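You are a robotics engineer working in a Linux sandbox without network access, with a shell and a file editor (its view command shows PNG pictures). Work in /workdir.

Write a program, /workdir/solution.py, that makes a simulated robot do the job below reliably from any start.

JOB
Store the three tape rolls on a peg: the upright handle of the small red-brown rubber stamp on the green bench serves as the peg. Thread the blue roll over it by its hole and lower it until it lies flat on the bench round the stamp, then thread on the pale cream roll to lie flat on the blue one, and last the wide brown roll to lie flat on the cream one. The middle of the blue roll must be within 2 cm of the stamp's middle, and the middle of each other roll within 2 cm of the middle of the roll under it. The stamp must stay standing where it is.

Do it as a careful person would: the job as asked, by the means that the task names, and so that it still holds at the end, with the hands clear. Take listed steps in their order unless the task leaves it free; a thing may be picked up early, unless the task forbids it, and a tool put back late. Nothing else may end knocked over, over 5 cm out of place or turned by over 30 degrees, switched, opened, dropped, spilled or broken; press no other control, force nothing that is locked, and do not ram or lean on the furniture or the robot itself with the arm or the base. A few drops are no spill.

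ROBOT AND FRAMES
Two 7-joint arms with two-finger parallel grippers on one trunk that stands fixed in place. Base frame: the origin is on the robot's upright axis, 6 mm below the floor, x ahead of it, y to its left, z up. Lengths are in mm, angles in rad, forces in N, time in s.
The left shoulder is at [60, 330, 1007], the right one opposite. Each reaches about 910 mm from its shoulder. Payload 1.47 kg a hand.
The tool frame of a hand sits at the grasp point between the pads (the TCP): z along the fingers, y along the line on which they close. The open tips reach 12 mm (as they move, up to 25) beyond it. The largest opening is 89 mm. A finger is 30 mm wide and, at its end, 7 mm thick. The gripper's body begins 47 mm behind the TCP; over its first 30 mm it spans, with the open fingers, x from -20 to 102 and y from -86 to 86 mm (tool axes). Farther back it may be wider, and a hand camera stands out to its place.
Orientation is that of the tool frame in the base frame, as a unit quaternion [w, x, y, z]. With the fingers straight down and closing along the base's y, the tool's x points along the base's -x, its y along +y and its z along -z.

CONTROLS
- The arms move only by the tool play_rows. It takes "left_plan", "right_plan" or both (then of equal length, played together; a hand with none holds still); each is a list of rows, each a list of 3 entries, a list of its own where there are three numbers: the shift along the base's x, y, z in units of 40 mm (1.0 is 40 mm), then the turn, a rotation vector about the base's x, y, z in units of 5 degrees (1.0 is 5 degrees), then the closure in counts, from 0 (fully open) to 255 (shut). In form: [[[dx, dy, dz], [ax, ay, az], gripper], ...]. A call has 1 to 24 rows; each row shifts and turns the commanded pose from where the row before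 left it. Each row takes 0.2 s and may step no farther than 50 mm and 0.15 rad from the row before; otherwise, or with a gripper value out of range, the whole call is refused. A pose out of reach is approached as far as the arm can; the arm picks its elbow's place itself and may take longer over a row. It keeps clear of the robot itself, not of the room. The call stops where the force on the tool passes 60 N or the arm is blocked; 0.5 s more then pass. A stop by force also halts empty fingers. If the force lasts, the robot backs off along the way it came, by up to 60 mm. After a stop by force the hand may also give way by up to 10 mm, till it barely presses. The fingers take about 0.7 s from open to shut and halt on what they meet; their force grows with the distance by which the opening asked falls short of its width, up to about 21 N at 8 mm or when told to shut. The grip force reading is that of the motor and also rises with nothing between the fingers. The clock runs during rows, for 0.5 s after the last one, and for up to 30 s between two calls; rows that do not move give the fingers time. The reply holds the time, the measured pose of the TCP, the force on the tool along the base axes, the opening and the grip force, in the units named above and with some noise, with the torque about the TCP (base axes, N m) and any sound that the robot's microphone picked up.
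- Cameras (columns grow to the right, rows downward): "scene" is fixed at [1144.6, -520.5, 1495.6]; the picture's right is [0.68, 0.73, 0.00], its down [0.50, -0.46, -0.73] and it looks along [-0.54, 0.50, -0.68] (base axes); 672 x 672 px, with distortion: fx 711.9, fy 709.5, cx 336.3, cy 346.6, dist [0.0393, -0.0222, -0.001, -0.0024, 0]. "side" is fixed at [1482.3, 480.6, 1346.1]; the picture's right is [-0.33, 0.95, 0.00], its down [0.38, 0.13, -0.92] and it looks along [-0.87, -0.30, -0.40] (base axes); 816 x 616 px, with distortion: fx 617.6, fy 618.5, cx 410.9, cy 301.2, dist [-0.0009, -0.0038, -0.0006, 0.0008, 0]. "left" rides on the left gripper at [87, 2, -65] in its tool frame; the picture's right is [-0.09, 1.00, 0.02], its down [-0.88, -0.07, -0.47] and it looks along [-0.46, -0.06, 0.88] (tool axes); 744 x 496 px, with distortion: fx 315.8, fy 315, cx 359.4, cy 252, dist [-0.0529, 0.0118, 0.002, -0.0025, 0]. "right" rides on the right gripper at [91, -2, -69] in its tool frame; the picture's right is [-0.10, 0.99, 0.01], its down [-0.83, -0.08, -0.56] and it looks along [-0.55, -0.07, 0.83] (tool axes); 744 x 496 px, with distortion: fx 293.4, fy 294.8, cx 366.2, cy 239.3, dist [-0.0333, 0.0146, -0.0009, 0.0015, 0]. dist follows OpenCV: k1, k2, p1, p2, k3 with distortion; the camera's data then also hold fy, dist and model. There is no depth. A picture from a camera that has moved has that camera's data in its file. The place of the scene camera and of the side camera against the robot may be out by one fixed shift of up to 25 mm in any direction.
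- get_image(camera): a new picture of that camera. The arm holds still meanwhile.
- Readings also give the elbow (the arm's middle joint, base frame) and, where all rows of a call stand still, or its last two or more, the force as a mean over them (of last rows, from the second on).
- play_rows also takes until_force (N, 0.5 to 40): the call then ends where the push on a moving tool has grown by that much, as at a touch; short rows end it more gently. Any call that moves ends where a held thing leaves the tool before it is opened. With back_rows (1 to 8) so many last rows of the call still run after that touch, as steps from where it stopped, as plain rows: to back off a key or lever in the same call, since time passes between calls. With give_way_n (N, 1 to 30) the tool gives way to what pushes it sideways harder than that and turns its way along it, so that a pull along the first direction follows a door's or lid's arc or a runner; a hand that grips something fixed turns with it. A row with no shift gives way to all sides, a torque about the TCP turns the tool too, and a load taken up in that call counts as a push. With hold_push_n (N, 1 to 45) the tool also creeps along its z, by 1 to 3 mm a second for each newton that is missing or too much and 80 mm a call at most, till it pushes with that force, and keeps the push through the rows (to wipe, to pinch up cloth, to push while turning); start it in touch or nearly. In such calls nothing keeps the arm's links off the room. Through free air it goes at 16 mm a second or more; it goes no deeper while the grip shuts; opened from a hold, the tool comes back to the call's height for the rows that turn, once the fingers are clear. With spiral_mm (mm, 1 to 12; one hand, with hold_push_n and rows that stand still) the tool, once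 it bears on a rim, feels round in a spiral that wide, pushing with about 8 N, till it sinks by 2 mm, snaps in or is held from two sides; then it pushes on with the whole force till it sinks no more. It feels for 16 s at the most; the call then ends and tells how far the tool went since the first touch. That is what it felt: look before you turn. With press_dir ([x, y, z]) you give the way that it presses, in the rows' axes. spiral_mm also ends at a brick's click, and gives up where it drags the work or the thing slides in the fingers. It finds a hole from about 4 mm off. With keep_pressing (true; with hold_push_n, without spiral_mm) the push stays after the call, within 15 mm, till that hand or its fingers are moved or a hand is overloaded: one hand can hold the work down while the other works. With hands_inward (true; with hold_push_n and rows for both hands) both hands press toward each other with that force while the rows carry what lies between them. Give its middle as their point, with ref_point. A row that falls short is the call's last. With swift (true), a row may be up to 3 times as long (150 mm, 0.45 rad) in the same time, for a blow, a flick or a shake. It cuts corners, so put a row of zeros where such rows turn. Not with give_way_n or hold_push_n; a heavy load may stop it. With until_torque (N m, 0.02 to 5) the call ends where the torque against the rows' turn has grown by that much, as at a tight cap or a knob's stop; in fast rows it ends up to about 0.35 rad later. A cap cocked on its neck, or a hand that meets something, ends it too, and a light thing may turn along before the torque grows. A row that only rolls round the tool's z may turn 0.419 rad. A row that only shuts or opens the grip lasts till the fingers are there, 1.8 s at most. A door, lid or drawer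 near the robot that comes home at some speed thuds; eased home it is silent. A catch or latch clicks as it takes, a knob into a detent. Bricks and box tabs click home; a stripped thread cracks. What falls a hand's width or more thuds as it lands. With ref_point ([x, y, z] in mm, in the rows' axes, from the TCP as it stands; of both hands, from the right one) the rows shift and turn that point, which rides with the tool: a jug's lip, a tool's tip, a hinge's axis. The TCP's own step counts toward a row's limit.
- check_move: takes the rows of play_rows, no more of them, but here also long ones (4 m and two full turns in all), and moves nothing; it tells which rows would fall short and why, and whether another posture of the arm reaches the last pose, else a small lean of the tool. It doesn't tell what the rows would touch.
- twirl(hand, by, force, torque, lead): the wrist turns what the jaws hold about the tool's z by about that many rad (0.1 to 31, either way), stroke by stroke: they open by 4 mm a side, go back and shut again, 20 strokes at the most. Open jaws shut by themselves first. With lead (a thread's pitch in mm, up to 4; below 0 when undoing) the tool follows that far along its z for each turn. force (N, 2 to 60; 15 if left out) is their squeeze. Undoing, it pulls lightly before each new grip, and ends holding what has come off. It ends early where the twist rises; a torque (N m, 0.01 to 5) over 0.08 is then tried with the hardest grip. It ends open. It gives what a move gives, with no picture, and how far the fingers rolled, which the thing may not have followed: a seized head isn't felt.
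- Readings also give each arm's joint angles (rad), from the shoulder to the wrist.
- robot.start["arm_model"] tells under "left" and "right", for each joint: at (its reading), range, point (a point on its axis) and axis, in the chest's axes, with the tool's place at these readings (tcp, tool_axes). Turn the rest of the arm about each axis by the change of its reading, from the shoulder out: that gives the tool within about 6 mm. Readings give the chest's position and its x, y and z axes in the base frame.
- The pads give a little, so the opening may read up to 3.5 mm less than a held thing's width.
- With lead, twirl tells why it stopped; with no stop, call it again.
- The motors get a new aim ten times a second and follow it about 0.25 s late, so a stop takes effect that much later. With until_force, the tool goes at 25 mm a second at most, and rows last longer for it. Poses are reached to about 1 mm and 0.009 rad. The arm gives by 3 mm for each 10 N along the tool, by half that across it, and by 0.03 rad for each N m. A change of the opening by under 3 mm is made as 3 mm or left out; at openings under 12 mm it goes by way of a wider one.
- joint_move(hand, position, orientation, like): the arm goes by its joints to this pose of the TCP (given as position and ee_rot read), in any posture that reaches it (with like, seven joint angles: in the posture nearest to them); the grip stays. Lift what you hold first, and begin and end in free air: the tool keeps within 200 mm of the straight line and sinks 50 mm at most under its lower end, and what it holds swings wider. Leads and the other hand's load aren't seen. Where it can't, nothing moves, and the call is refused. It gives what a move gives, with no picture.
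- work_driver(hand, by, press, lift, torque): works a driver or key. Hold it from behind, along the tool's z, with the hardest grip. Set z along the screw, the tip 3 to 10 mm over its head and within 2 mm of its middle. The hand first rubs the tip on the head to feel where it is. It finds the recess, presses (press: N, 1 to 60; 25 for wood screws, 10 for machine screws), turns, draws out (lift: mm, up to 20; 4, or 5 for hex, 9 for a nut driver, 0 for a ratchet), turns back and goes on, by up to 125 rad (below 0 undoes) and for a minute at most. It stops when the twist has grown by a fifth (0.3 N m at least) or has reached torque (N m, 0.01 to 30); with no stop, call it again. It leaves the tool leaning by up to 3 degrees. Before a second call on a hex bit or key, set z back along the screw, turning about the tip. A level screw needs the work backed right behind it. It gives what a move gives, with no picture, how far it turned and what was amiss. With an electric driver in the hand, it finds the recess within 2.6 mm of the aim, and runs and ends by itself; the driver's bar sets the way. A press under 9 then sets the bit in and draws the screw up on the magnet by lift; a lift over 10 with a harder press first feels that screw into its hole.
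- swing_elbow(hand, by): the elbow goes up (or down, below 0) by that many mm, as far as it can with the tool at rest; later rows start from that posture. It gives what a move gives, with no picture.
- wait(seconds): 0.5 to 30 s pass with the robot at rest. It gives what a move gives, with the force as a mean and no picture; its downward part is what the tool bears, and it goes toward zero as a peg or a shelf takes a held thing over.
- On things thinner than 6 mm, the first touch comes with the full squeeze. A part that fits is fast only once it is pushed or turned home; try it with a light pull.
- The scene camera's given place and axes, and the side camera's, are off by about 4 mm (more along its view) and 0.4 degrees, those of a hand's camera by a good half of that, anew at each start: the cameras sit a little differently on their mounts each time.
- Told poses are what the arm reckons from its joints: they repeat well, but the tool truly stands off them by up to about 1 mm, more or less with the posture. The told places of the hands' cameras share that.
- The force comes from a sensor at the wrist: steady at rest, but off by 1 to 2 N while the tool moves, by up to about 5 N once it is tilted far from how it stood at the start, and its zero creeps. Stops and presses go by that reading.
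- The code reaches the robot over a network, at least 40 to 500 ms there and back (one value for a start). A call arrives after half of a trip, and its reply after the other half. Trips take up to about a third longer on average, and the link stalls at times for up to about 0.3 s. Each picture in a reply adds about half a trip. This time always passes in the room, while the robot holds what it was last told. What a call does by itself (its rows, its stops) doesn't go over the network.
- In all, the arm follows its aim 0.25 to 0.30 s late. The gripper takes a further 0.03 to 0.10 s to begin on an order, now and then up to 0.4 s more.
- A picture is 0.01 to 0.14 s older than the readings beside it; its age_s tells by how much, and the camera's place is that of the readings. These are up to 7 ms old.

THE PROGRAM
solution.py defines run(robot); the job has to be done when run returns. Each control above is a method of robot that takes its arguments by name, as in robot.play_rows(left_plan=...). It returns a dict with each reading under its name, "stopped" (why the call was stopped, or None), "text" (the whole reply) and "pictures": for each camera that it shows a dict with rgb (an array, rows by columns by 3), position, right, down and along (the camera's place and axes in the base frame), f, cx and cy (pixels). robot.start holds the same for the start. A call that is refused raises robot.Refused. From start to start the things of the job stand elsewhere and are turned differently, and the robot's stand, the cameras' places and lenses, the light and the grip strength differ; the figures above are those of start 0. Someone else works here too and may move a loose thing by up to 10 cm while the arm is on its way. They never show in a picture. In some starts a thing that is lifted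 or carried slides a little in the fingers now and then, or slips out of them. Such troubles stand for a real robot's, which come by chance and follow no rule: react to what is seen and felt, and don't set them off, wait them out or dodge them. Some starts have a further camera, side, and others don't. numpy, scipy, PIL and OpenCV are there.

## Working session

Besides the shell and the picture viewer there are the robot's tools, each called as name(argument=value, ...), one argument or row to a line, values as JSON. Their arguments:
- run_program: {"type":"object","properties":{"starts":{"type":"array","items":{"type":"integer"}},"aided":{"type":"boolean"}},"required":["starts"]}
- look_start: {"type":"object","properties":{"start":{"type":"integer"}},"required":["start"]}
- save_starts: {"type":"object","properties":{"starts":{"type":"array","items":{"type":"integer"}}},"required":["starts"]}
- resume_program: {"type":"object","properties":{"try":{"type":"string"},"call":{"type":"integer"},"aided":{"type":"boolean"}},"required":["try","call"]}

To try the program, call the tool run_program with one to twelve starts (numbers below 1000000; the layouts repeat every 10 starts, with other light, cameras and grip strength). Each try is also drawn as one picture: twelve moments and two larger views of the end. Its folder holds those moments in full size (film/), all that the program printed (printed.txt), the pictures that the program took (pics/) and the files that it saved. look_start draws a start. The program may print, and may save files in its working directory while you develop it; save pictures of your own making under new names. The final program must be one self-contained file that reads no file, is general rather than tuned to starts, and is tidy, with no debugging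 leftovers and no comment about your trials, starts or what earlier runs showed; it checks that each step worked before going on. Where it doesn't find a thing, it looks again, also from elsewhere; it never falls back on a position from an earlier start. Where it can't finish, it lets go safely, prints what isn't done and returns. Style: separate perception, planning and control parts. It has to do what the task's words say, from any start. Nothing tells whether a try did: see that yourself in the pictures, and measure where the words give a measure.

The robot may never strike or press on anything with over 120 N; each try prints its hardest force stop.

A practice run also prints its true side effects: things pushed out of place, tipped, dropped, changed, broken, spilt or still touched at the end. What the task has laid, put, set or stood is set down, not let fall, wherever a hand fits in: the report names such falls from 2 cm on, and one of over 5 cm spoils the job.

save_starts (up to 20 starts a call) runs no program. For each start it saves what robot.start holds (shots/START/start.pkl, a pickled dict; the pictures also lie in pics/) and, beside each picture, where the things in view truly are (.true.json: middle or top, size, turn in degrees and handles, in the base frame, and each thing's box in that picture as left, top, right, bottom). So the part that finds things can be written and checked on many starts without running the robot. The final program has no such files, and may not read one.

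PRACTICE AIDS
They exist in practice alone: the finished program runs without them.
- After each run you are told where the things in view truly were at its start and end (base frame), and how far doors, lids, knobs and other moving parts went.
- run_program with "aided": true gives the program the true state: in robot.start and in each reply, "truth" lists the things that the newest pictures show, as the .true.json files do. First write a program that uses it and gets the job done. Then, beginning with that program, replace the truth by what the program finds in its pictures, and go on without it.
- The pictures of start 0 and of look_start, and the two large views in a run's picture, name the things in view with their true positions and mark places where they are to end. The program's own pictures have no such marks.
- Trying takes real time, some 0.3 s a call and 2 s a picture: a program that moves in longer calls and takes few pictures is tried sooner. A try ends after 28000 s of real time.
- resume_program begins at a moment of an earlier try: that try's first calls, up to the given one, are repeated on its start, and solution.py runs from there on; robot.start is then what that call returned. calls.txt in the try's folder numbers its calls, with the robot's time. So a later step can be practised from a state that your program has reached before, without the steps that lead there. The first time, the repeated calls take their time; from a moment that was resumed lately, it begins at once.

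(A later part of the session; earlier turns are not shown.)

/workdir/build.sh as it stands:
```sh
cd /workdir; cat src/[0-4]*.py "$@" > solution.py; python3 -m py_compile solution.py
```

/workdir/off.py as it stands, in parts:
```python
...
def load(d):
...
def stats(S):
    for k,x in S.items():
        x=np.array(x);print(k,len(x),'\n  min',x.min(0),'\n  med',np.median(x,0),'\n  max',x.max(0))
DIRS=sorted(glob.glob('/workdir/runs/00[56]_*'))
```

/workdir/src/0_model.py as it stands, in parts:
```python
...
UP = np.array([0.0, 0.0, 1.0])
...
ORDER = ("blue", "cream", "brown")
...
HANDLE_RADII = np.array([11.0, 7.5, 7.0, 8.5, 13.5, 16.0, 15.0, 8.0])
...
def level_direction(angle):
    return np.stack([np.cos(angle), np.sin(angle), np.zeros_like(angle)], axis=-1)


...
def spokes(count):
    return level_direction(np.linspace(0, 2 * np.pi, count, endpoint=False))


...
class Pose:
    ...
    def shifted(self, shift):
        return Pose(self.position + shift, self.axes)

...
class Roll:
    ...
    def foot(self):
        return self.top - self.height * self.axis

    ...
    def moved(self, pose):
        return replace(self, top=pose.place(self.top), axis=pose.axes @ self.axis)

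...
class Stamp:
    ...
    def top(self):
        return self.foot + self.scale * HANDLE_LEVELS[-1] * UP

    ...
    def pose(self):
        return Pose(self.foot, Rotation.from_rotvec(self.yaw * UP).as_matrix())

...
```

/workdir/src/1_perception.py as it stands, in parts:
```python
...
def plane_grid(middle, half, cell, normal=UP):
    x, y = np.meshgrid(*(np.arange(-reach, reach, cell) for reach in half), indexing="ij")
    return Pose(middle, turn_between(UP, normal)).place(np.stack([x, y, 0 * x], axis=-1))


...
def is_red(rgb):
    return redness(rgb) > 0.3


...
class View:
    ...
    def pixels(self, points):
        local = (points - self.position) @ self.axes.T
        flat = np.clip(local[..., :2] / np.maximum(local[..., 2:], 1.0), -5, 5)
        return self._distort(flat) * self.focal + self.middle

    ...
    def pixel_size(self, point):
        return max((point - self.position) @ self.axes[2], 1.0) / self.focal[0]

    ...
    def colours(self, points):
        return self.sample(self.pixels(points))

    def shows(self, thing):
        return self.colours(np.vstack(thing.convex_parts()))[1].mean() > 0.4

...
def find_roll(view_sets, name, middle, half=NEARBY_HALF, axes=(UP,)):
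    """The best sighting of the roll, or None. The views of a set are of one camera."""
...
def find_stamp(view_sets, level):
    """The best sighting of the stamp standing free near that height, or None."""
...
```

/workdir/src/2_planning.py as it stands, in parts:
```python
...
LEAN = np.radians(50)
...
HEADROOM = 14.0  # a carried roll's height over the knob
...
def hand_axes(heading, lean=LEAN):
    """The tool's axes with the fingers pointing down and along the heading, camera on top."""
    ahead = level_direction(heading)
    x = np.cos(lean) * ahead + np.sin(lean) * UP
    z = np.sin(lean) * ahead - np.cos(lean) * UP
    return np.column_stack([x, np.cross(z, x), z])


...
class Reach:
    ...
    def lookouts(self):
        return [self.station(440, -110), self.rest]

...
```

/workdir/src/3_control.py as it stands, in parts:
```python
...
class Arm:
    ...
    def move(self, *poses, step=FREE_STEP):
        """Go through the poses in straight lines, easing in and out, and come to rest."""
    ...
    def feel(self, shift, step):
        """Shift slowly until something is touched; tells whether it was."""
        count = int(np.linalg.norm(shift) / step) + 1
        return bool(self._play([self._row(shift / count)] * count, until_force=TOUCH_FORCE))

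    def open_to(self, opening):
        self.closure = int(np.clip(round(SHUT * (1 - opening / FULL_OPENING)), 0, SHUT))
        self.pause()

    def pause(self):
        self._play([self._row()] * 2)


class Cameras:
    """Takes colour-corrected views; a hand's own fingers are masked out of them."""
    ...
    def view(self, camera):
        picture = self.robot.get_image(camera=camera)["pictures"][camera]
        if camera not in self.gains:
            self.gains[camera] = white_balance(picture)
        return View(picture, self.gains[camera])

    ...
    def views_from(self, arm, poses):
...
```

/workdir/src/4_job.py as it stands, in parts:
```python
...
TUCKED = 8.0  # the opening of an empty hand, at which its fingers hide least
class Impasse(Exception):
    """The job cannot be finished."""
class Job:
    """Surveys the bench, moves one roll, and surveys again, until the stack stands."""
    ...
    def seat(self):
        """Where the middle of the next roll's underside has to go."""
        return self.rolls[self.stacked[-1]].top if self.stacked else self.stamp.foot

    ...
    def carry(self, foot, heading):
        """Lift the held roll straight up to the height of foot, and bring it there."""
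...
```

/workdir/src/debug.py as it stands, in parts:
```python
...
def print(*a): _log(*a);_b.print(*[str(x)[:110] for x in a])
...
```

View /workdir/v/a.png

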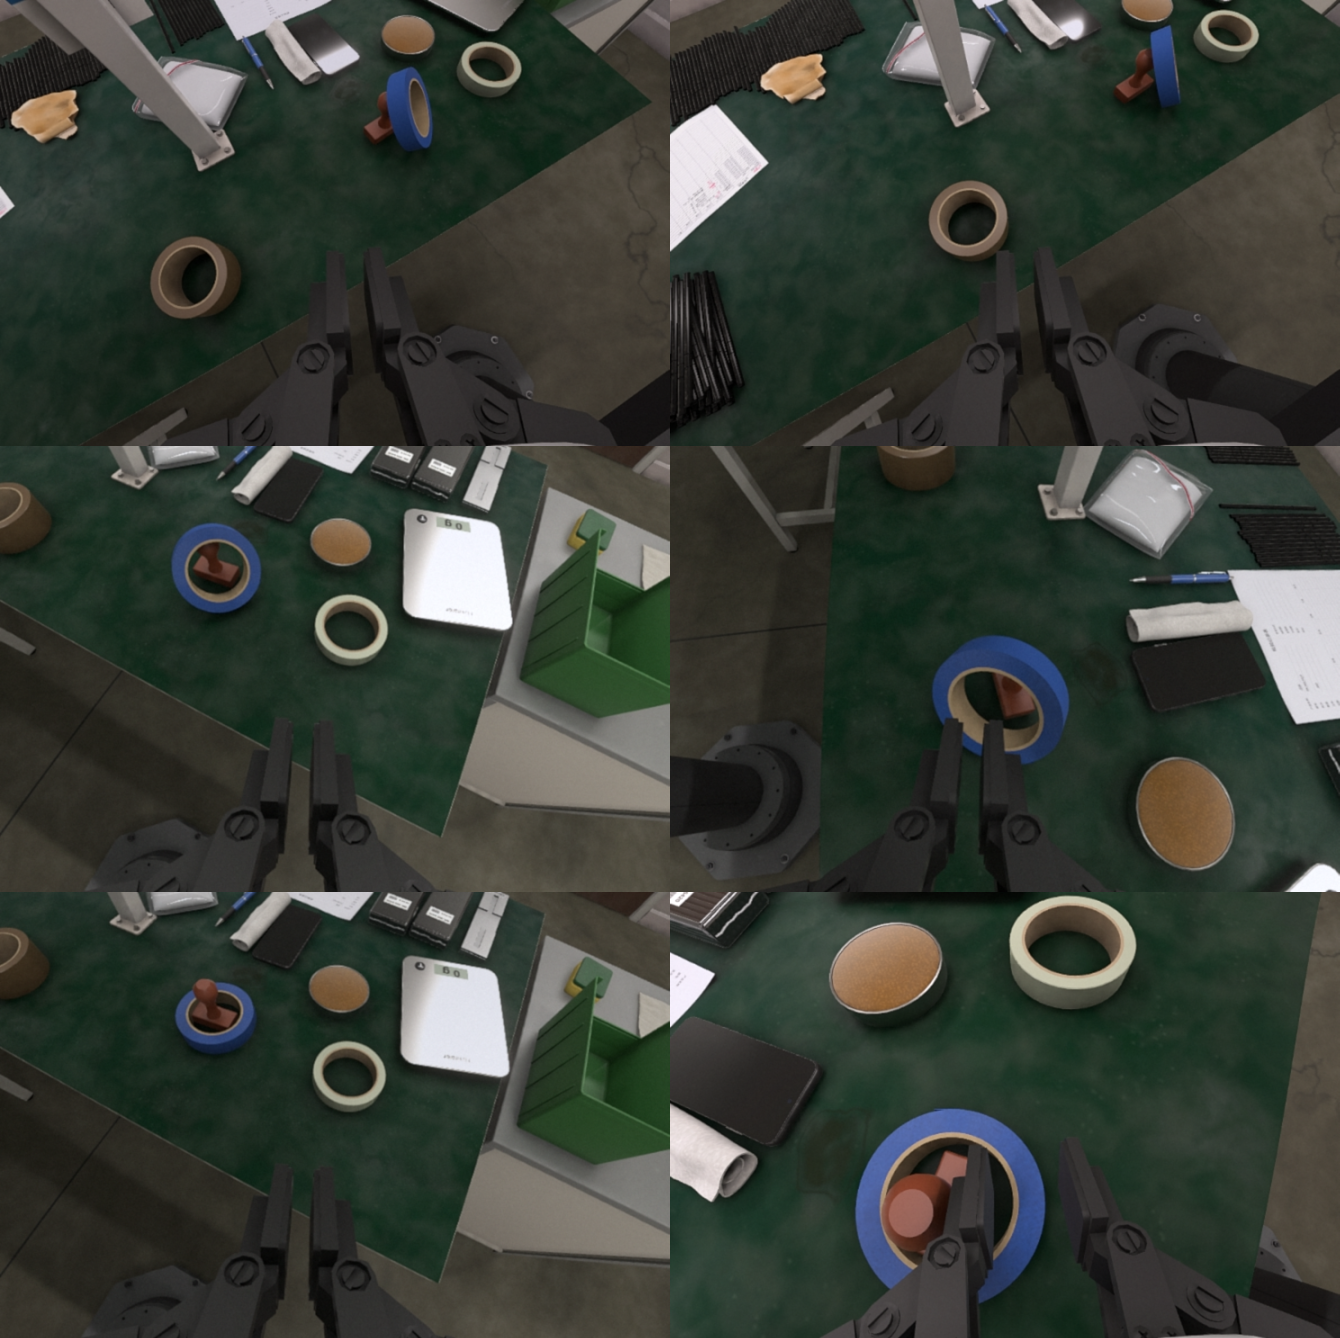

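```bash
cd /workdir && cat > t3.py <<'E'
from off import *
tiles=[]
for d in DIRS:
    L=load(d)
    if len(L)<12: continue
    if not tiles: print([e['tag'] for e in L]); print(L[0]['truth'])
    row=[]
    for e in L:
        if not (e['tag'].startswith('peg2') or e['tag'].startswith('over') or e['tag'].startswith('rel')): continue
        v=e['view'];s=e['T'].get('stamp')
        if s is None: continue
        p=v.pixels(s.top-15*UP);h=45/v.pixel_size(s.top)
        M=np.array([[2*h/130,0,p[0]-h],[0,2*h/130,p[1]-h]])
        row.append(cv2.warpAffine(cv2.imread(e['f']),M,(130,130),flags=cv2.WARP_INVERSE_MAP|cv2.INTER_LINEAR))
    tiles.append(row)
n=max(map(len,tiles));print(n,len(tiles))
cv2.imwrite('v/a.png',np.hstack([np.vstack(r+[0*r[0]]*(n-len(r))) for r in tiles]))
E
python3 t3.py
```

```text
['lookout', 'lookout', 'peg1', 'peg2', 'roll1', 'roll2', 'grip', 'lift', 'above', 'mid', 'lookout', 'lookout', 'peg1', 'peg2', 'roll1', 'roll2', 'grip', 'lift', 'above', 'mid', 'lookout', 'lookout', 'peg1', 'peg2', 'roll1', 'roll2', 'grip', 'lift', 'above', 'mid', 'lookout', 'lookout']
{'blue': {'name': 'masking tape', 'centre': [735.0, 94.0, 778.0], 'size': [112.0, 112.0, 25.0], 'yaw': -80.0, 'tilt': 0, 'foot_top_z': [766.0, 791.0]}, 'cream': {'name': 'clear tape roll', 'centre': [693.0, -238.0, 778.0], 'size': [100.0, 98.0, 24.0], 'yaw': 129.0, 'tilt': 0, 'foot_top_z': [766.0, 790.0]}, 'brown': {'name': 'brown tape roll', 'centre': [595.0, 308.0, 790.0], 'size': [104.0, 101.0, 48.0], 'yaw': 74.0, 'tilt': 0, 'foot_top_z': [766.0, 814.0]}, 'stamp': {'name': 'rubber stamp', 'centre': [673.0, -38.0, 805.0], 'size': [62.0, 32.0, 78.0], 'yaw': 90.0, 'tilt': 0, 'foot_top_z': [766.0, 844.0]}}
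3 11
```

View /workdir/v/a.png

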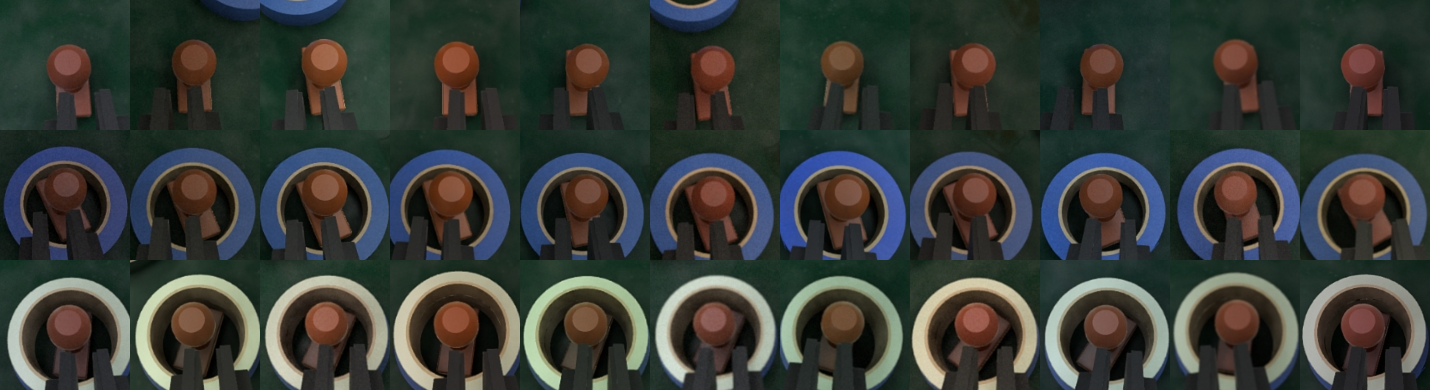

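```bash
cd /workdir && cat > t3.py <<'E'
from off import *
from collections import defaultdict
def find_knob(view, stamp):
    middles = plane_grid(stamp.top, (18, 18), 0.5).reshape(-1, 3)
    edge = stamp.scale*HANDLE_RADII[-1]
    (inside, _), (outside, usable) = (view.colours(middles[:, None] + share * edge * spokes(16)) for share in (0.75,1.2))
    rise = np.log((inside[..., 1] + 4) / (outside[..., 1] + 4))
    rise = np.where(is_red(outside) & is_red(inside), rise, 0)
    scores = np.sort(rise,axis=1)[:,2:10].mean(axis=1)
    scores = ndimage.gaussian_filter(scores.reshape(72,72),1.0).ravel()
    k=scores.argmax()
    return middles[k],scores[k]
S=defaultdict(list)
for d in DIRS:
    L=load(d)
    if len(L)<12: continue
    n=-1
    for i,e in enumerate(L):
        if e['tag']=='peg1': n+=1
        s=e['T'].get('stamp')
        if s is None or e['tag'] not in('peg1','peg2','above','mid','lookout'): continue
        v=e['view']
        if not v.shows(s): continue
        t=time.time();p,sc=find_knob(v,s);t=time.time()-t
        fake=max(find_knob(v,replace(s,foot=s.foot+o))[1] for o in 42*spokes(4))
        S[e['tag'],n].append([*(p-s.top)[:2],sc,fake,t])
        if e['tag']=='peg2':
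            views=[L[i-1]['view'],v]
            if n==0: f=find_stamp([views],s.foot[2]);err=f.foot-s.foot
            else: f=find_roll([views],ORDER[n-1],e['T'][ORDER[n-1]].top);err=f.top-e['T'][ORDER[n-1]].top
            s2=replace(s,foot=s.foot+err)
            S['rel',n].append([*(find_knob(v,s2)[0]-s2.top)[:2],*(find_knob(views[0],s2)[0]-s2.top)[:2]])
stats(S)
E
python3 t3.py
```

```text
Traceback (most recent call last):
  File "/workdir/t3.py", line 29, in <module>
    if n==0: f=find_stamp([views],s.foot[2]);err=f.foot-s.foot
                                                 ^^^^^^
AttributeError: 'NoneType' object has no attribute 'foot'
```

```bash
cd /workdir && sed -i 's/if n==0: f=find_stamp(\[views\],s.foot\[2\]);err=f.foot-s.foot/if n==0: f,ln=fit_stamp(views,s);err=f.foot-s.foot;print(d[-8:],ln,[len(stamp_guesses(w,s.foot[2])) for w in views])/' t3.py && python3 t3.py
```

```text
5_start0 54.50105465484484 [1, 1]
5_start2 66.9168629590766 [2, 2]
5_start4 73.82937959111737 [1, 1]
_start10 71.2527674033149 [1, 1]
_start11 58.94139870888412 [1, 1]
_start14 56.37796022967665 [2, 2]
6_start5 64.37362465462272 [1, 1]
6_start6 60.304198480756256 [1, 1]
6_start7 60.077184146341445 [1, 1]
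6_start8 64.903784 [1, 1]
6_start9 60.798188715333126 [1, 1]
('lookout', -1) 22 
  min [-5.5  -6.    0.05  0.01  0.01] 
  med [-1.75  0.75  0.14  0.06  0.01] 
  max [ 3.5  17.5   0.24  0.26  0.01]
('peg1', 0) 11 
  min [-3.5  -3.5   0.11  0.06  0.01] 
  med [-1.    1.    0.14  0.1   0.01] 
  max [1.5  4.   0.19 0.15 0.01]
('peg2', 0) 11 
  min [-3.   -2.5   0.15  0.    0.01] 
  med [-1.   -0.5   0.2   0.    0.01] 
  max [2.5  2.5  0.31 0.02 0.01]
('rel', 0) 11 
  min [-0.5 -1.  -1.  -2. ] 
  med [ 0.   0.  -0.5 -1. ] 
  max [0.5 1.  0.  3. ]
('mid', 0) 11 
  min [-4.   -3.    0.19  0.    0.01] 
  med [-1.   -1.    0.27  0.    0.01] 
  max [1.5  4.   0.39 0.   0.01]
('lookout', 0) 22 
  min [-6.   -6.5   0.03  0.01  0.01] 
  med [-1.5   0.5   0.15  0.11  0.01] 
  max [ 3.5  17.5   0.23  0.41  0.01]
('peg1', 1) 11 
  min [-4.   -3.    0.08  0.06  0.01] 
  med [-0.5  -0.5   0.17  0.14  0.01] 
  max [1.   3.5  0.21 0.3  0.01]
('peg2', 1) 11 
  min [-4.   -2.    0.18  0.    0.01] 
  med [-1.5   0.5   0.26  0.01  0.01] 
  max [1.   3.5  0.38 0.02 0.01]
('rel', 1) 11 
  min [-1.  -1.  -2.  -1.5] 
  med [ 0.  -0.5 -0.5 -1. ] 
  max [0.5 1.  0.  0. ]
('mid', 1) 11 
  min [-6.   -4.5   0.05  0.    0.01] 
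  med [-1.5   0.    0.24  0.    0.01] 
  max [12.    6.5   0.36  0.    0.01]
('lookout', 1) 22 
  min [-6.5  -6.5   0.04  0.    0.01] 
  med [-1.75  1.    0.1   0.03  0.01] 
  max [ 7.5  17.5   0.19  0.22  0.01]
('peg1', 2) 11 
  min [-3.    0.5   0.07  0.    0.01] 
  med [-1.5   2.    0.16  0.    0.01] 
  max [4.   4.   0.21 0.04 0.01]
('peg2', 2) 11 
  min [-3.   -0.5   0.14  0.    0.01] 
  med [-0.5   0.5   0.22  0.    0.01] 
  max [2.5  2.5  0.3  0.   0.01]
('rel', 2) 11 
  min [-1.  0. -2.  1.] 
  med [-0.5  0.5 -1.5  2. ] 
  max [0.5 1.5 0.5 3.5]
('lookout', 2) 22 
  min [-6.   -6.5   0.16  0.    0.01] 
  med [ 0.   -0.25  0.28  0.    0.01] 
  max [3.5  5.   0.42 0.01 0.01]
```

```bash
cd /workdir && cat > src/debug.py <<'E'


# ---------------- development logging (not part of the final program)
import builtins as _b, pickle as _pk, time as _t
np.set_printoptions(precision=1,suppress=True,linewidth=200)
def _log(*a):
    with open('out.txt','a') as f: _b.print(*a,file=f)
def print(*a): _log(*a);_b.print(*[str(x)[:70] for x in a])
def _s(t):
    if isinstance(t,Roll): return f"{t.name}{t.top} r{t.inner:.1f}/{t.outer:.1f} tilt{np.degrees(t.tilt):.1f}"+(f"@{np.degrees(np.arctan2(t.axis[1],t.axis[0])):.0f}" if t.tilt>.05 else '')
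    if isinstance(t,Stamp): return f"stamp{t.foot} yaw{np.degrees(t.yaw):.1f} s{t.scale:.2f}"
    if isinstance(t,Plan): return f"{t.hand} {t.side} {np.degrees(t.pick_heading):.0f} {np.degrees(t.place_heading):.0f} {t.play}"
    return str(t)
_views=[];_stage=[''];_truth={}
_N={'masking tape':'blue','clear tape roll':'cream','brown tape roll':'brown','rubber stamp':'stamp'}
def _wrap(cls,name,show):
    f=getattr(cls,name,None)
    if f is None: return
    def g(self,*a,**k):
        if cls is Job: _stage[0]=name
        r=f(self,*a,**k);o=show(self,r,a)
        if o is not None: _log(name,*map(_s,o))
        return r
    setattr(cls,name,g)
class _Spy:
    def __init__(s,r): s.r=r
    def __getattr__(s,n): return getattr(s.r,n)
    def get_image(s,**k):
        r=s.r.get_image(**k)
        _truth.update({_N[t['name']]:t for t in r.get('truth') or [] if t['name'] in _N});return r
_ci=Cameras.__init__
Cameras.__init__=lambda s,r:_ci(s,_Spy(r))
def _hv(c,v,a):
    arm=a[0];_views.append(dict(tag=_stage[0],hand=arm.hand,pos=arm.pose.position,axes=arm.pose.axes,opening=arm.opening,cam=v.position,truth=dict(_truth),q=arm.reading[arm.hand+'_joint angles']));_pk.dump(_views,open('log.pkl','wb'))
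def _T(): return '\n   TRUE '+' '.join(f"{n}{t['centre']}t{t['tilt']}"+(f"y{t['yaw']}" if n=='stamp' else '') for n,t in _truth.items()) if _truth else ''
_wrap(Cameras,'hand_view',_hv)
_wrap(Job,'survey',lambda j,r,a:[round(_t.process_time()),j.stacked,j.stamp,*j.rolls.values(),_T()])
_wrap(Job,'choose_plan',lambda j,r,a:[r,j.plan,a[1]])
_wrap(Job,'inspect_peg',lambda j,r,a:[j.stamp,j.seat])
_wrap(Job,'inspect_roll',lambda j,r,a:[r])
_wrap(Job,'pick',lambda j,r,a:[j.arm.reading['time'],j.arm.pose.position,j.arm.opening,j.arm.pose.axes@(j.arm.sight_error if j.arm.sight_error is not None else np.zeros(3))])
_wrap(Job,'check_hold',lambda j,r,a:[j.held.moved(j.arm.pose),j.arm.opening])
_wrap(Job,'lower',lambda j,r,a:[j.arm.reading['time'],r,j.held.moved(j.arm.pose).foot-j.seat])
_wrap(Arm,'can_follow',lambda j,r,a:None if r else [r])
E
cat > src/collect.py <<'E'

# ---------------- practice only: let a roll go beside the peg, to get pictures of leaning rolls
_thread=Job.thread
def _drop(j):
    rng=np.random.default_rng(int(j.robot.start['pictures']['scene']['rgb'].sum()))
    k=rng.integers(3);off=rng.uniform(28,55)*level_direction(rng.uniform(0,6.3));edge=rng.random()<0.25
    if len(j.stacked)!=k: return _thread(j)
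    over=j.stamp.top[2]+HEADROOM
    a=j.arm
    if edge:
        r=j.held.moved(a.pose);a.move(a.pose.shifted(80*UP))
        ax=hand_axes(j.plan.pick_heading,LEAN-np.radians(86));p=Pose(r.foot+(r.outer+25)*UP-ax@j.held.foot,ax)
        a.move(p);a.feel(-40*UP,2);a.open_to(45);a.move(a.pose.shifted(40*ax@j.held.axis),step=10);a.move(a.pose.shifted(120*UP))
    else:
        j.carry(np.append(j.seat[:2],over)+off,j.plan.place_heading);a.open_to(40);a.pause();a.move(a.pose.shifted(40*UP))
    a.open_to(TUCKED);_stage[0]='after'
    for h in (a.hand,'left' if a.hand=='right' else 'right'): j.cameras.views_from(j.arms[h],j.reaches[h].lookouts())
    _log(k,off,edge,_T());j.plan=None
    raise Impasse('practice')
Job.thread=_drop
E
sh build.sh src/debug.py src/collect.py
```

```text
(no output)
```

run_program(
  starts=[0,2,4,5,6,7,8,9,10,11,14,12],
  aided=true,
)

```text
start 0: the program ran to its end; ended at 77 s after 49 calls; force stops 0; side effects: masking tape was dropped, not set down; masking tape was let fall 7 cm into its place; picture: runs/009_start0/film.png
truly, at the start (base frame, mm): masking tape middle [735.0, 94.0, 778.0], turned -80.0 degrees; bench back top [649.0, 161.0, 766.0], turned 90.0 degrees; clear tape roll middle [693.0, -238.0, 778.0], turned 129.0 degrees; brown tape roll middle [595.0, 308.0, 790.0], turned 74.0 degrees; rubber stamp middle [673.0, -38.0, 805.0], turned 90.0 degrees
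truly, at the end (base frame, mm): masking tape middle [676.0, -50.0, 778.0], turned -63.0 degrees; bench back top [649.0, 161.0, 766.0], turned 90.0 degrees; clear tape roll middle [693.0, -238.0, 778.0], turned 129.0 degrees; brown tape roll middle [595.0, 308.0, 790.0], turned 74.0 degrees; rubber stamp middle [674.0, -49.0, 805.0], turned 93.0 degrees
Not done: practice. Not on the peg: blue, cream, brown.

start 2: the program ran to its end; ended at 179 s after 120 calls; force stops 0; side effects: tape brown tipped; picture: runs/009_start2/film.png
truly, at the start (base frame, mm): masking tape middle [817.0, 20.0, 773.0], turned -89.0 degrees; bench back top [729.0, 110.0, 760.0], turned 89.0 degrees; clear tape roll middle [701.0, -273.0, 772.0], turned -20.0 degrees; brown tape roll middle [720.0, 207.0, 784.0], turned 92.0 degrees; rubber stamp middle [754.0, -98.0, 799.0], turned 89.0 degrees
truly, at the end (base frame, mm): masking tape middle [756.0, -98.0, 773.0], turned -56.0 degrees; bench back top [729.0, 110.0, 760.0], turned 89.0 degrees; clear tape roll middle [773.0, -120.0, 797.0], turned -3.0 degrees; brown tape roll middle [733.0, 0.0, 813.0], turned 34.0 degrees; rubber stamp middle [756.0, -98.0, 800.0], turned 89.0 degrees
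truly, parts that move: kitchen scale tare button slides from 0 (shut) to 2 (open) mm: -0 at the start, -0 to -0 on the way, -0 at the end
Not done: practice. Not on the peg: brown.

start 4: the program ran to its end; ended at 187 s after 120 calls; force stops 0; side effects: tape brown tipped; picture: runs/009_start4/film.png
truly, at the start (base frame, mm): masking tape middle [780.0, 87.0, 771.0], turned -179.0 degrees; bench back top [734.0, 152.0, 758.0], turned 87.0 degrees; clear tape roll middle [765.0, -314.0, 770.0], turned 42.0 degrees; brown tape roll middle [818.0, 266.0, 782.0], turned 81.0 degrees; rubber stamp middle [779.0, -30.0, 797.0], turned 87.0 degrees
truly, at the end (base frame, mm): masking tape middle [778.0, -29.0, 771.0], turned -157.0 degrees; bench back top [734.0, 152.0, 758.0], turned 87.0 degrees; clear tape roll middle [782.0, -28.0, 795.0], turned 83.0 degrees; brown tape roll middle [858.0, 8.0, 810.0], turned 118.0 degrees; rubber stamp middle [791.0, -31.0, 799.0], turned 87.0 degrees
truly, parts that move: kitchen scale tare button slides from 0 (shut) to 2 (open) mm: -0 at the start, -0 to -0 on the way, -0 at the end
Not done: practice. Not on the peg: brown.

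start 5: the program ran to its end; ended at 81 s after 49 calls; force stops 0; side effects: masking tape tipped; masking tape was let fall 4 cm into its place; picture: runs/009_start5/film.png
truly, at the start (base frame, mm): masking tape middle [744.0, 72.0, 769.0], turned -60.0 degrees; bench back top [654.0, 153.0, 757.0], turned 89.0 degrees; clear tape roll middle [653.0, -300.0, 769.0], turned 137.0 degrees; brown tape roll middle [576.0, 276.0, 781.0], turned 75.0 degrees; rubber stamp middle [604.0, -103.0, 796.0], turned 89.0 degrees
truly, at the end (base frame, mm): masking tape middle [605.0, -150.0, 807.0], turned -68.0 degrees; bench back top [654.0, 153.0, 757.0], turned 89.0 degrees; clear tape roll middle [653.0, -300.0, 769.0], turned 137.0 degrees; brown tape roll middle [576.0, 276.0, 781.0], turned 75.0 degrees; rubber stamp middle [604.0, -103.0, 796.0], turned 89.0 degrees
Not done: practice. Not on the peg: blue, cream, brown.

start 6: the program ran to its end; ended at 88 s after 49 calls; force stops 0; side effects: masking tape tipped; masking tape was let fall 5 cm into its place; picture: runs/009_start6/film.png
truly, at the start (base frame, mm): masking tape middle [639.0, 155.0, 773.0], turned -95.0 degrees; bench back top [675.0, 61.0, 761.0], turned 86.0 degrees; clear tape roll middle [587.0, -285.0, 773.0], turned 73.0 degrees; brown tape roll middle [804.0, 243.0, 785.0], turned 35.0 degrees; rubber stamp middle [749.0, -183.0, 800.0], turned 86.0 degrees
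truly, at the end (base frame, mm): masking tape middle [740.0, -166.0, 813.0], turned -90.0 degrees; bench back top [675.0, 61.0, 761.0], turned 86.0 degrees; clear tape roll middle [587.0, -285.0, 773.0], turned 73.0 degrees; brown tape roll middle [804.0, 243.0, 785.0], turned 35.0 degrees; rubber stamp middle [752.0, -187.0, 800.0], turned 88.0 degrees; kitchen scale middle [846.0, -416.0, 770.0], turned 48.0 degrees
truly, parts that move: kitchen scale tare button slides from 0 (shut) to 2 (open) mm: -0 at the start, -0 to -0 on the way, -0 at the end
Not done: practice. Not on the peg: blue, cream, brown.

start 7: the program ran to its end; ended at 84 s after 49 calls; force stops 0; side effects: stamp tipped; stamp was pushed out of place; masking tape was dropped, not set down; masking tape was let fall 8 cm into its place; picture: runs/009_start7/film.png
truly, at the start (base frame, mm): masking tape middle [713.0, 40.0, 766.0], turned 26.0 degrees; bench back top [731.0, 71.0, 753.0], turned 83.0 degrees; clear tape roll middle [610.0, -327.0, 765.0], turned 61.0 degrees; brown tape roll middle [743.0, 179.0, 777.0], turned 172.0 degrees; rubber stamp middle [744.0, -121.0, 792.0], turned 83.0 degrees
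truly, at the end (base frame, mm): masking tape middle [757.0, -145.0, 783.0], turned -1.0 degrees; bench back top [731.0, 71.0, 753.0], turned 83.0 degrees; clear tape roll middle [610.0, -327.0, 765.0], turned 61.0 degrees; brown tape roll middle [743.0, 179.0, 777.0], turned 172.0 degrees; rubber stamp middle [796.0, -127.0, 769.0], turned 83.0 degrees
truly, parts that move: kitchen scale tare button slides from 0 (shut) to 2 (open) mm: -0 at the start, -0 to -0 on the way, -0 at the end
Not done: practice. Not on the peg: blue, cream, brown.

start 8: the program ran to its end; ended at 132 s after 88 calls; force stops 0; side effects: tape pale was dropped, not set down; clear tape roll was let fall 5 cm into its place; picture: runs/009_start8/film.png
truly, at the start (base frame, mm): masking tape middle [610.0, 70.0, 780.0], turned 142.0 degrees; bench back top [680.0, 102.0, 768.0], turned 87.0 degrees; clear tape roll middle [638.0, -312.0, 780.0], turned 28.0 degrees; brown tape roll middle [700.0, 260.0, 792.0], turned -178.0 degrees; rubber stamp middle [634.0, -95.0, 807.0], turned 87.0 degrees
truly, at the end (base frame, mm): masking tape middle [633.0, -96.0, 780.0], turned 128.0 degrees; bench back top [680.0, 102.0, 768.0], turned 87.0 degrees; clear tape roll middle [594.0, -56.0, 800.0], turned 46.0 degrees; brown tape roll middle [700.0, 260.0, 792.0], turned -178.0 degrees; rubber stamp middle [634.0, -96.0, 807.0], turned 89.0 degrees
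truly, parts that move: kitchen scale tare button slides from 0 (shut) to 2 (open) mm: -0 at the start, -0 to -0 on the way, -0 at the end
Not done: practice. Not on the peg: cream, brown.

start 9: the program ran to its end; ended at 79 s after 49 calls; force stops 0; side effects: masking tape tipped; masking tape was let fall 4 cm into its place; picture: runs/009_start9/film.png
truly, at the start (base frame, mm): masking tape middle [800.0, 101.0, 780.0], turned -82.0 degrees; bench back top [743.0, 86.0, 767.0], turned 86.0 degrees; clear tape roll middle [729.0, -320.0, 779.0], turned -157.0 degrees; brown tape roll middle [704.0, 280.0, 791.0], turned 25.0 degrees; rubber stamp middle [675.0, -119.0, 806.0], turned 86.0 degrees
truly, at the end (base frame, mm): masking tape middle [679.0, -95.0, 821.0], turned -79.0 degrees; bench back top [743.0, 86.0, 767.0], turned 86.0 degrees; clear tape roll middle [729.0, -320.0, 779.0], turned -157.0 degrees; brown tape roll middle [704.0, 280.0, 791.0], turned 25.0 degrees; rubber stamp middle [675.0, -119.0, 806.0], turned 86.0 degrees
Not done: practice. Not on the peg: blue, cream, brown.

start 10: the program ran to its end; ended at 227 s after 120 calls; force stops 0; side effects: tape brown tipped; picture: runs/009_start10/film.png
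truly, at the start (base frame, mm): masking tape middle [735.0, 94.0, 778.0], turned -80.0 degrees; bench back top [649.0, 161.0, 766.0], turned 90.0 degrees; clear tape roll middle [693.0, -238.0, 778.0], turned 129.0 degrees; brown tape roll middle [595.0, 308.0, 790.0], turned 74.0 degrees; rubber stamp middle [673.0, -38.0, 805.0], turned 90.0 degrees
truly, at the end (base frame, mm): masking tape middle [673.0, -38.0, 778.0], turned -98.0 degrees; bench back top [649.0, 161.0, 766.0], turned 90.0 degrees; clear tape roll middle [681.0, -31.0, 803.0], turned 154.0 degrees; brown tape roll middle [637.0, -79.0, 820.0], turned 42.0 degrees; rubber stamp middle [683.0, -38.0, 807.0], turned 90.0 degrees
truly, parts that move: kitchen scale tare button slides from 0 (shut) to 2 (open) mm: -0 at the start, -0 to -0 on the way, -0 at the end
Not done: practice. Not on the peg: brown.

start 11: the program ran to its end; ended at 685 s after 510 calls; force stops 0; side effects: none; picture: runs/009_start11/film.png
truly, at the start (base frame, mm): masking tape middle [585.0, 138.0, 780.0], turned 24.0 degrees; bench back top [645.0, 200.0, 768.0], turned 91.0 degrees; clear tape roll middle [718.0, -182.0, 780.0], turned 9.0 degrees; brown tape roll middle [631.0, 385.0, 792.0], turned -4.0 degrees; rubber stamp middle [707.0, 35.0, 807.0], turned 91.0 degrees
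truly, at the end (base frame, mm): masking tape middle [706.0, 35.0, 780.0], turned 23.0 degrees; bench back top [645.0, 200.0, 768.0], turned 91.0 degrees; clear tape roll middle [718.0, -182.0, 780.0], turned 9.0 degrees; brown tape roll middle [631.0, 385.0, 792.0], turned -4.0 degrees; rubber stamp middle [707.0, 35.0, 807.0], turned 91.0 degrees; oil pad middle [849.0, -102.0, 778.0], turned 97.0 degrees; kitchen scale middle [905.0, -280.0, 777.0], turned 110.0 degrees; kitchen scale tare button middle [967.0, -199.0, 787.0], slid to -0.0 (shut 0.0, open 2.0); mobile phone middle [927.0, 34.0, 772.0], turned 95.0 degrees; white polishing cloth middle [936.0, 93.0, 777.0], its own corners [[1013.0, 104.0, 776.0], [866.0, 101.0, 778.0], [860.0, 111.0, 780.0], [1006.0, 112.0, 774.0]], 31% lying open; green parts bin middle [909.0, -521.0, 794.0], turned 91.0 degrees
truly, parts that move: kitchen scale tare button slides from 0 (shut) to 2 (open) mm: -0 at the start, -0 to -0 on the way, -0 at the end
Setback: the left hand fell short of its pose
Setback: the left hand fell short of its pose
Setback: the left hand fell short of its pose
Setback: the left hand fell short of its pose
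Setback: the left hand fell short of its pose
Setback: the left hand fell short of its pose
Setback: the left hand fell short of its pose
Setback: the left hand fell short of its pose
Setback: the left hand fell short of its pose
Setback: the left hand fell short of its pose
Setback: the left hand fell short of its pose
Setback: the left hand fell short of its pose
Setback: the left hand fell short of its pose
Setback: the left hand fell short of its pose
Setback: the left hand fell short of its pose
Setback: the left hand fell short of its pose
Setback: the left hand fell short of its pose
Setback: the left hand fell short of its pose
Setback: the left hand fell short of its pose
Setback: the left hand fell short of its pose
Setback: the left hand fell short of its pose
Setback: the left hand fell short of its pose
Setback: the left hand fell short of its pose
Not done: too many setbacks. Not on the peg: cream, brown.

start 14: the program ran to its end; ended at 188 s after 120 calls; force stops 0; side effects: tape brown tipped; picture: runs/009_start14/film.png
truly, at the start (base frame, mm): masking tape middle [780.0, 87.0, 771.0], turned -179.0 degrees; bench back top [734.0, 151.0, 758.0], turned 87.0 degrees; clear tape roll middle [765.0, -314.0, 770.0], turned 42.0 degrees; brown tape roll middle [818.0, 266.0, 782.0], turned 81.0 degrees; rubber stamp middle [779.0, -30.0, 797.0], turned 87.0 degrees
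truly, at the end (base frame, mm): masking tape middle [778.0, -30.0, 771.0], turned -159.0 degrees; bench back top [734.0, 151.0, 758.0], turned 87.0 degrees; clear tape roll middle [774.0, -42.0, 795.0], turned 85.0 degrees; brown tape roll middle [800.0, 20.0, 814.0], turned 88.0 degrees; rubber stamp middle [779.0, -30.0, 797.0], turned 87.0 degrees
truly, parts that move: kitchen scale tare button slides from 0 (shut) to 2 (open) mm: -0 at the start, -0 to -0 on the way, -0 at the end
Not done: practice. Not on the peg: brown.

start 12: the program ran to its end; ended at 425 s after 269 calls; force stops 0; side effects: tape pale tipped; the hand isn't clear of tape pale; picture: runs/009_start12/film.png
truly, at the start (base frame, mm): masking tape middle [817.0, 20.0, 773.0], turned -89.0 degrees; bench back top [729.0, 110.0, 760.0], turned 89.0 degrees; clear tape roll middle [701.0, -273.0, 772.0], turned -20.0 degrees; brown tape roll middle [720.0, 207.0, 784.0], turned 92.0 degrees; rubber stamp middle [754.0, -98.0, 799.0], turned 89.0 degrees
truly, at the end (base frame, mm): masking tape middle [754.0, -98.0, 773.0], turned -51.0 degrees; bench back top [729.0, 110.0, 760.0], turned 89.0 degrees; clear tape roll middle [654.0, -276.0, 811.0], turned -25.0 degrees; brown tape roll middle [720.0, 207.0, 784.0], turned 92.0 degrees; rubber stamp middle [754.0, -98.0, 799.0], turned 89.0 degrees; oil pad middle [871.0, -196.0, 771.0], turned 76.0 degrees; kitchen scale middle [933.0, -403.0, 769.0], turned 89.0 degrees; mobile phone middle [1005.0, -67.0, 765.0], turned 93.0 degrees; kitchen scale tare button middle [1021.0, -350.0, 780.0], slid to -0.0 (shut 0.0, open 2.0); white polishing cloth middle [1016.0, -7.0, 770.0], its own corners [[1094.0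, 0.0, 769.0], [947.0, 3.0, 771.0], [942.0, 13.0, 773.0], [1087.0, 9.0, 767.0]], 31% lying open
truly, parts that move: kitchen scale tare button slides from 0 (shut) to 2 (open) mm: -0 at the start, -0 to -0 on the way, -0 at the end
Setback: the right hand fell short of its pose
Setback: the right hand fell short of its pose
Setback: the right hand fell short of its pose
Setback: the right hand fell short of its pose
Setback: the right hand fell short of its pose
Setback: the right hand fell short of its pose
Setback: stopped in row 16 (right hand): the held thing left the tool;
Setback: the right hand fell short of its pose
Setback: the right hand fell short of its pose
Setback: stopped in row 6 (right hand): the held thing left the tool; 
Setback: stopped in row 5 (right hand): the held thing left the tool; 
Setback: the right hand fell short of its pose
Not done: the right hand fell short of its pose. Not on the peg: cream
The hand could not be drawn clear: the right hand fell short of its po
```

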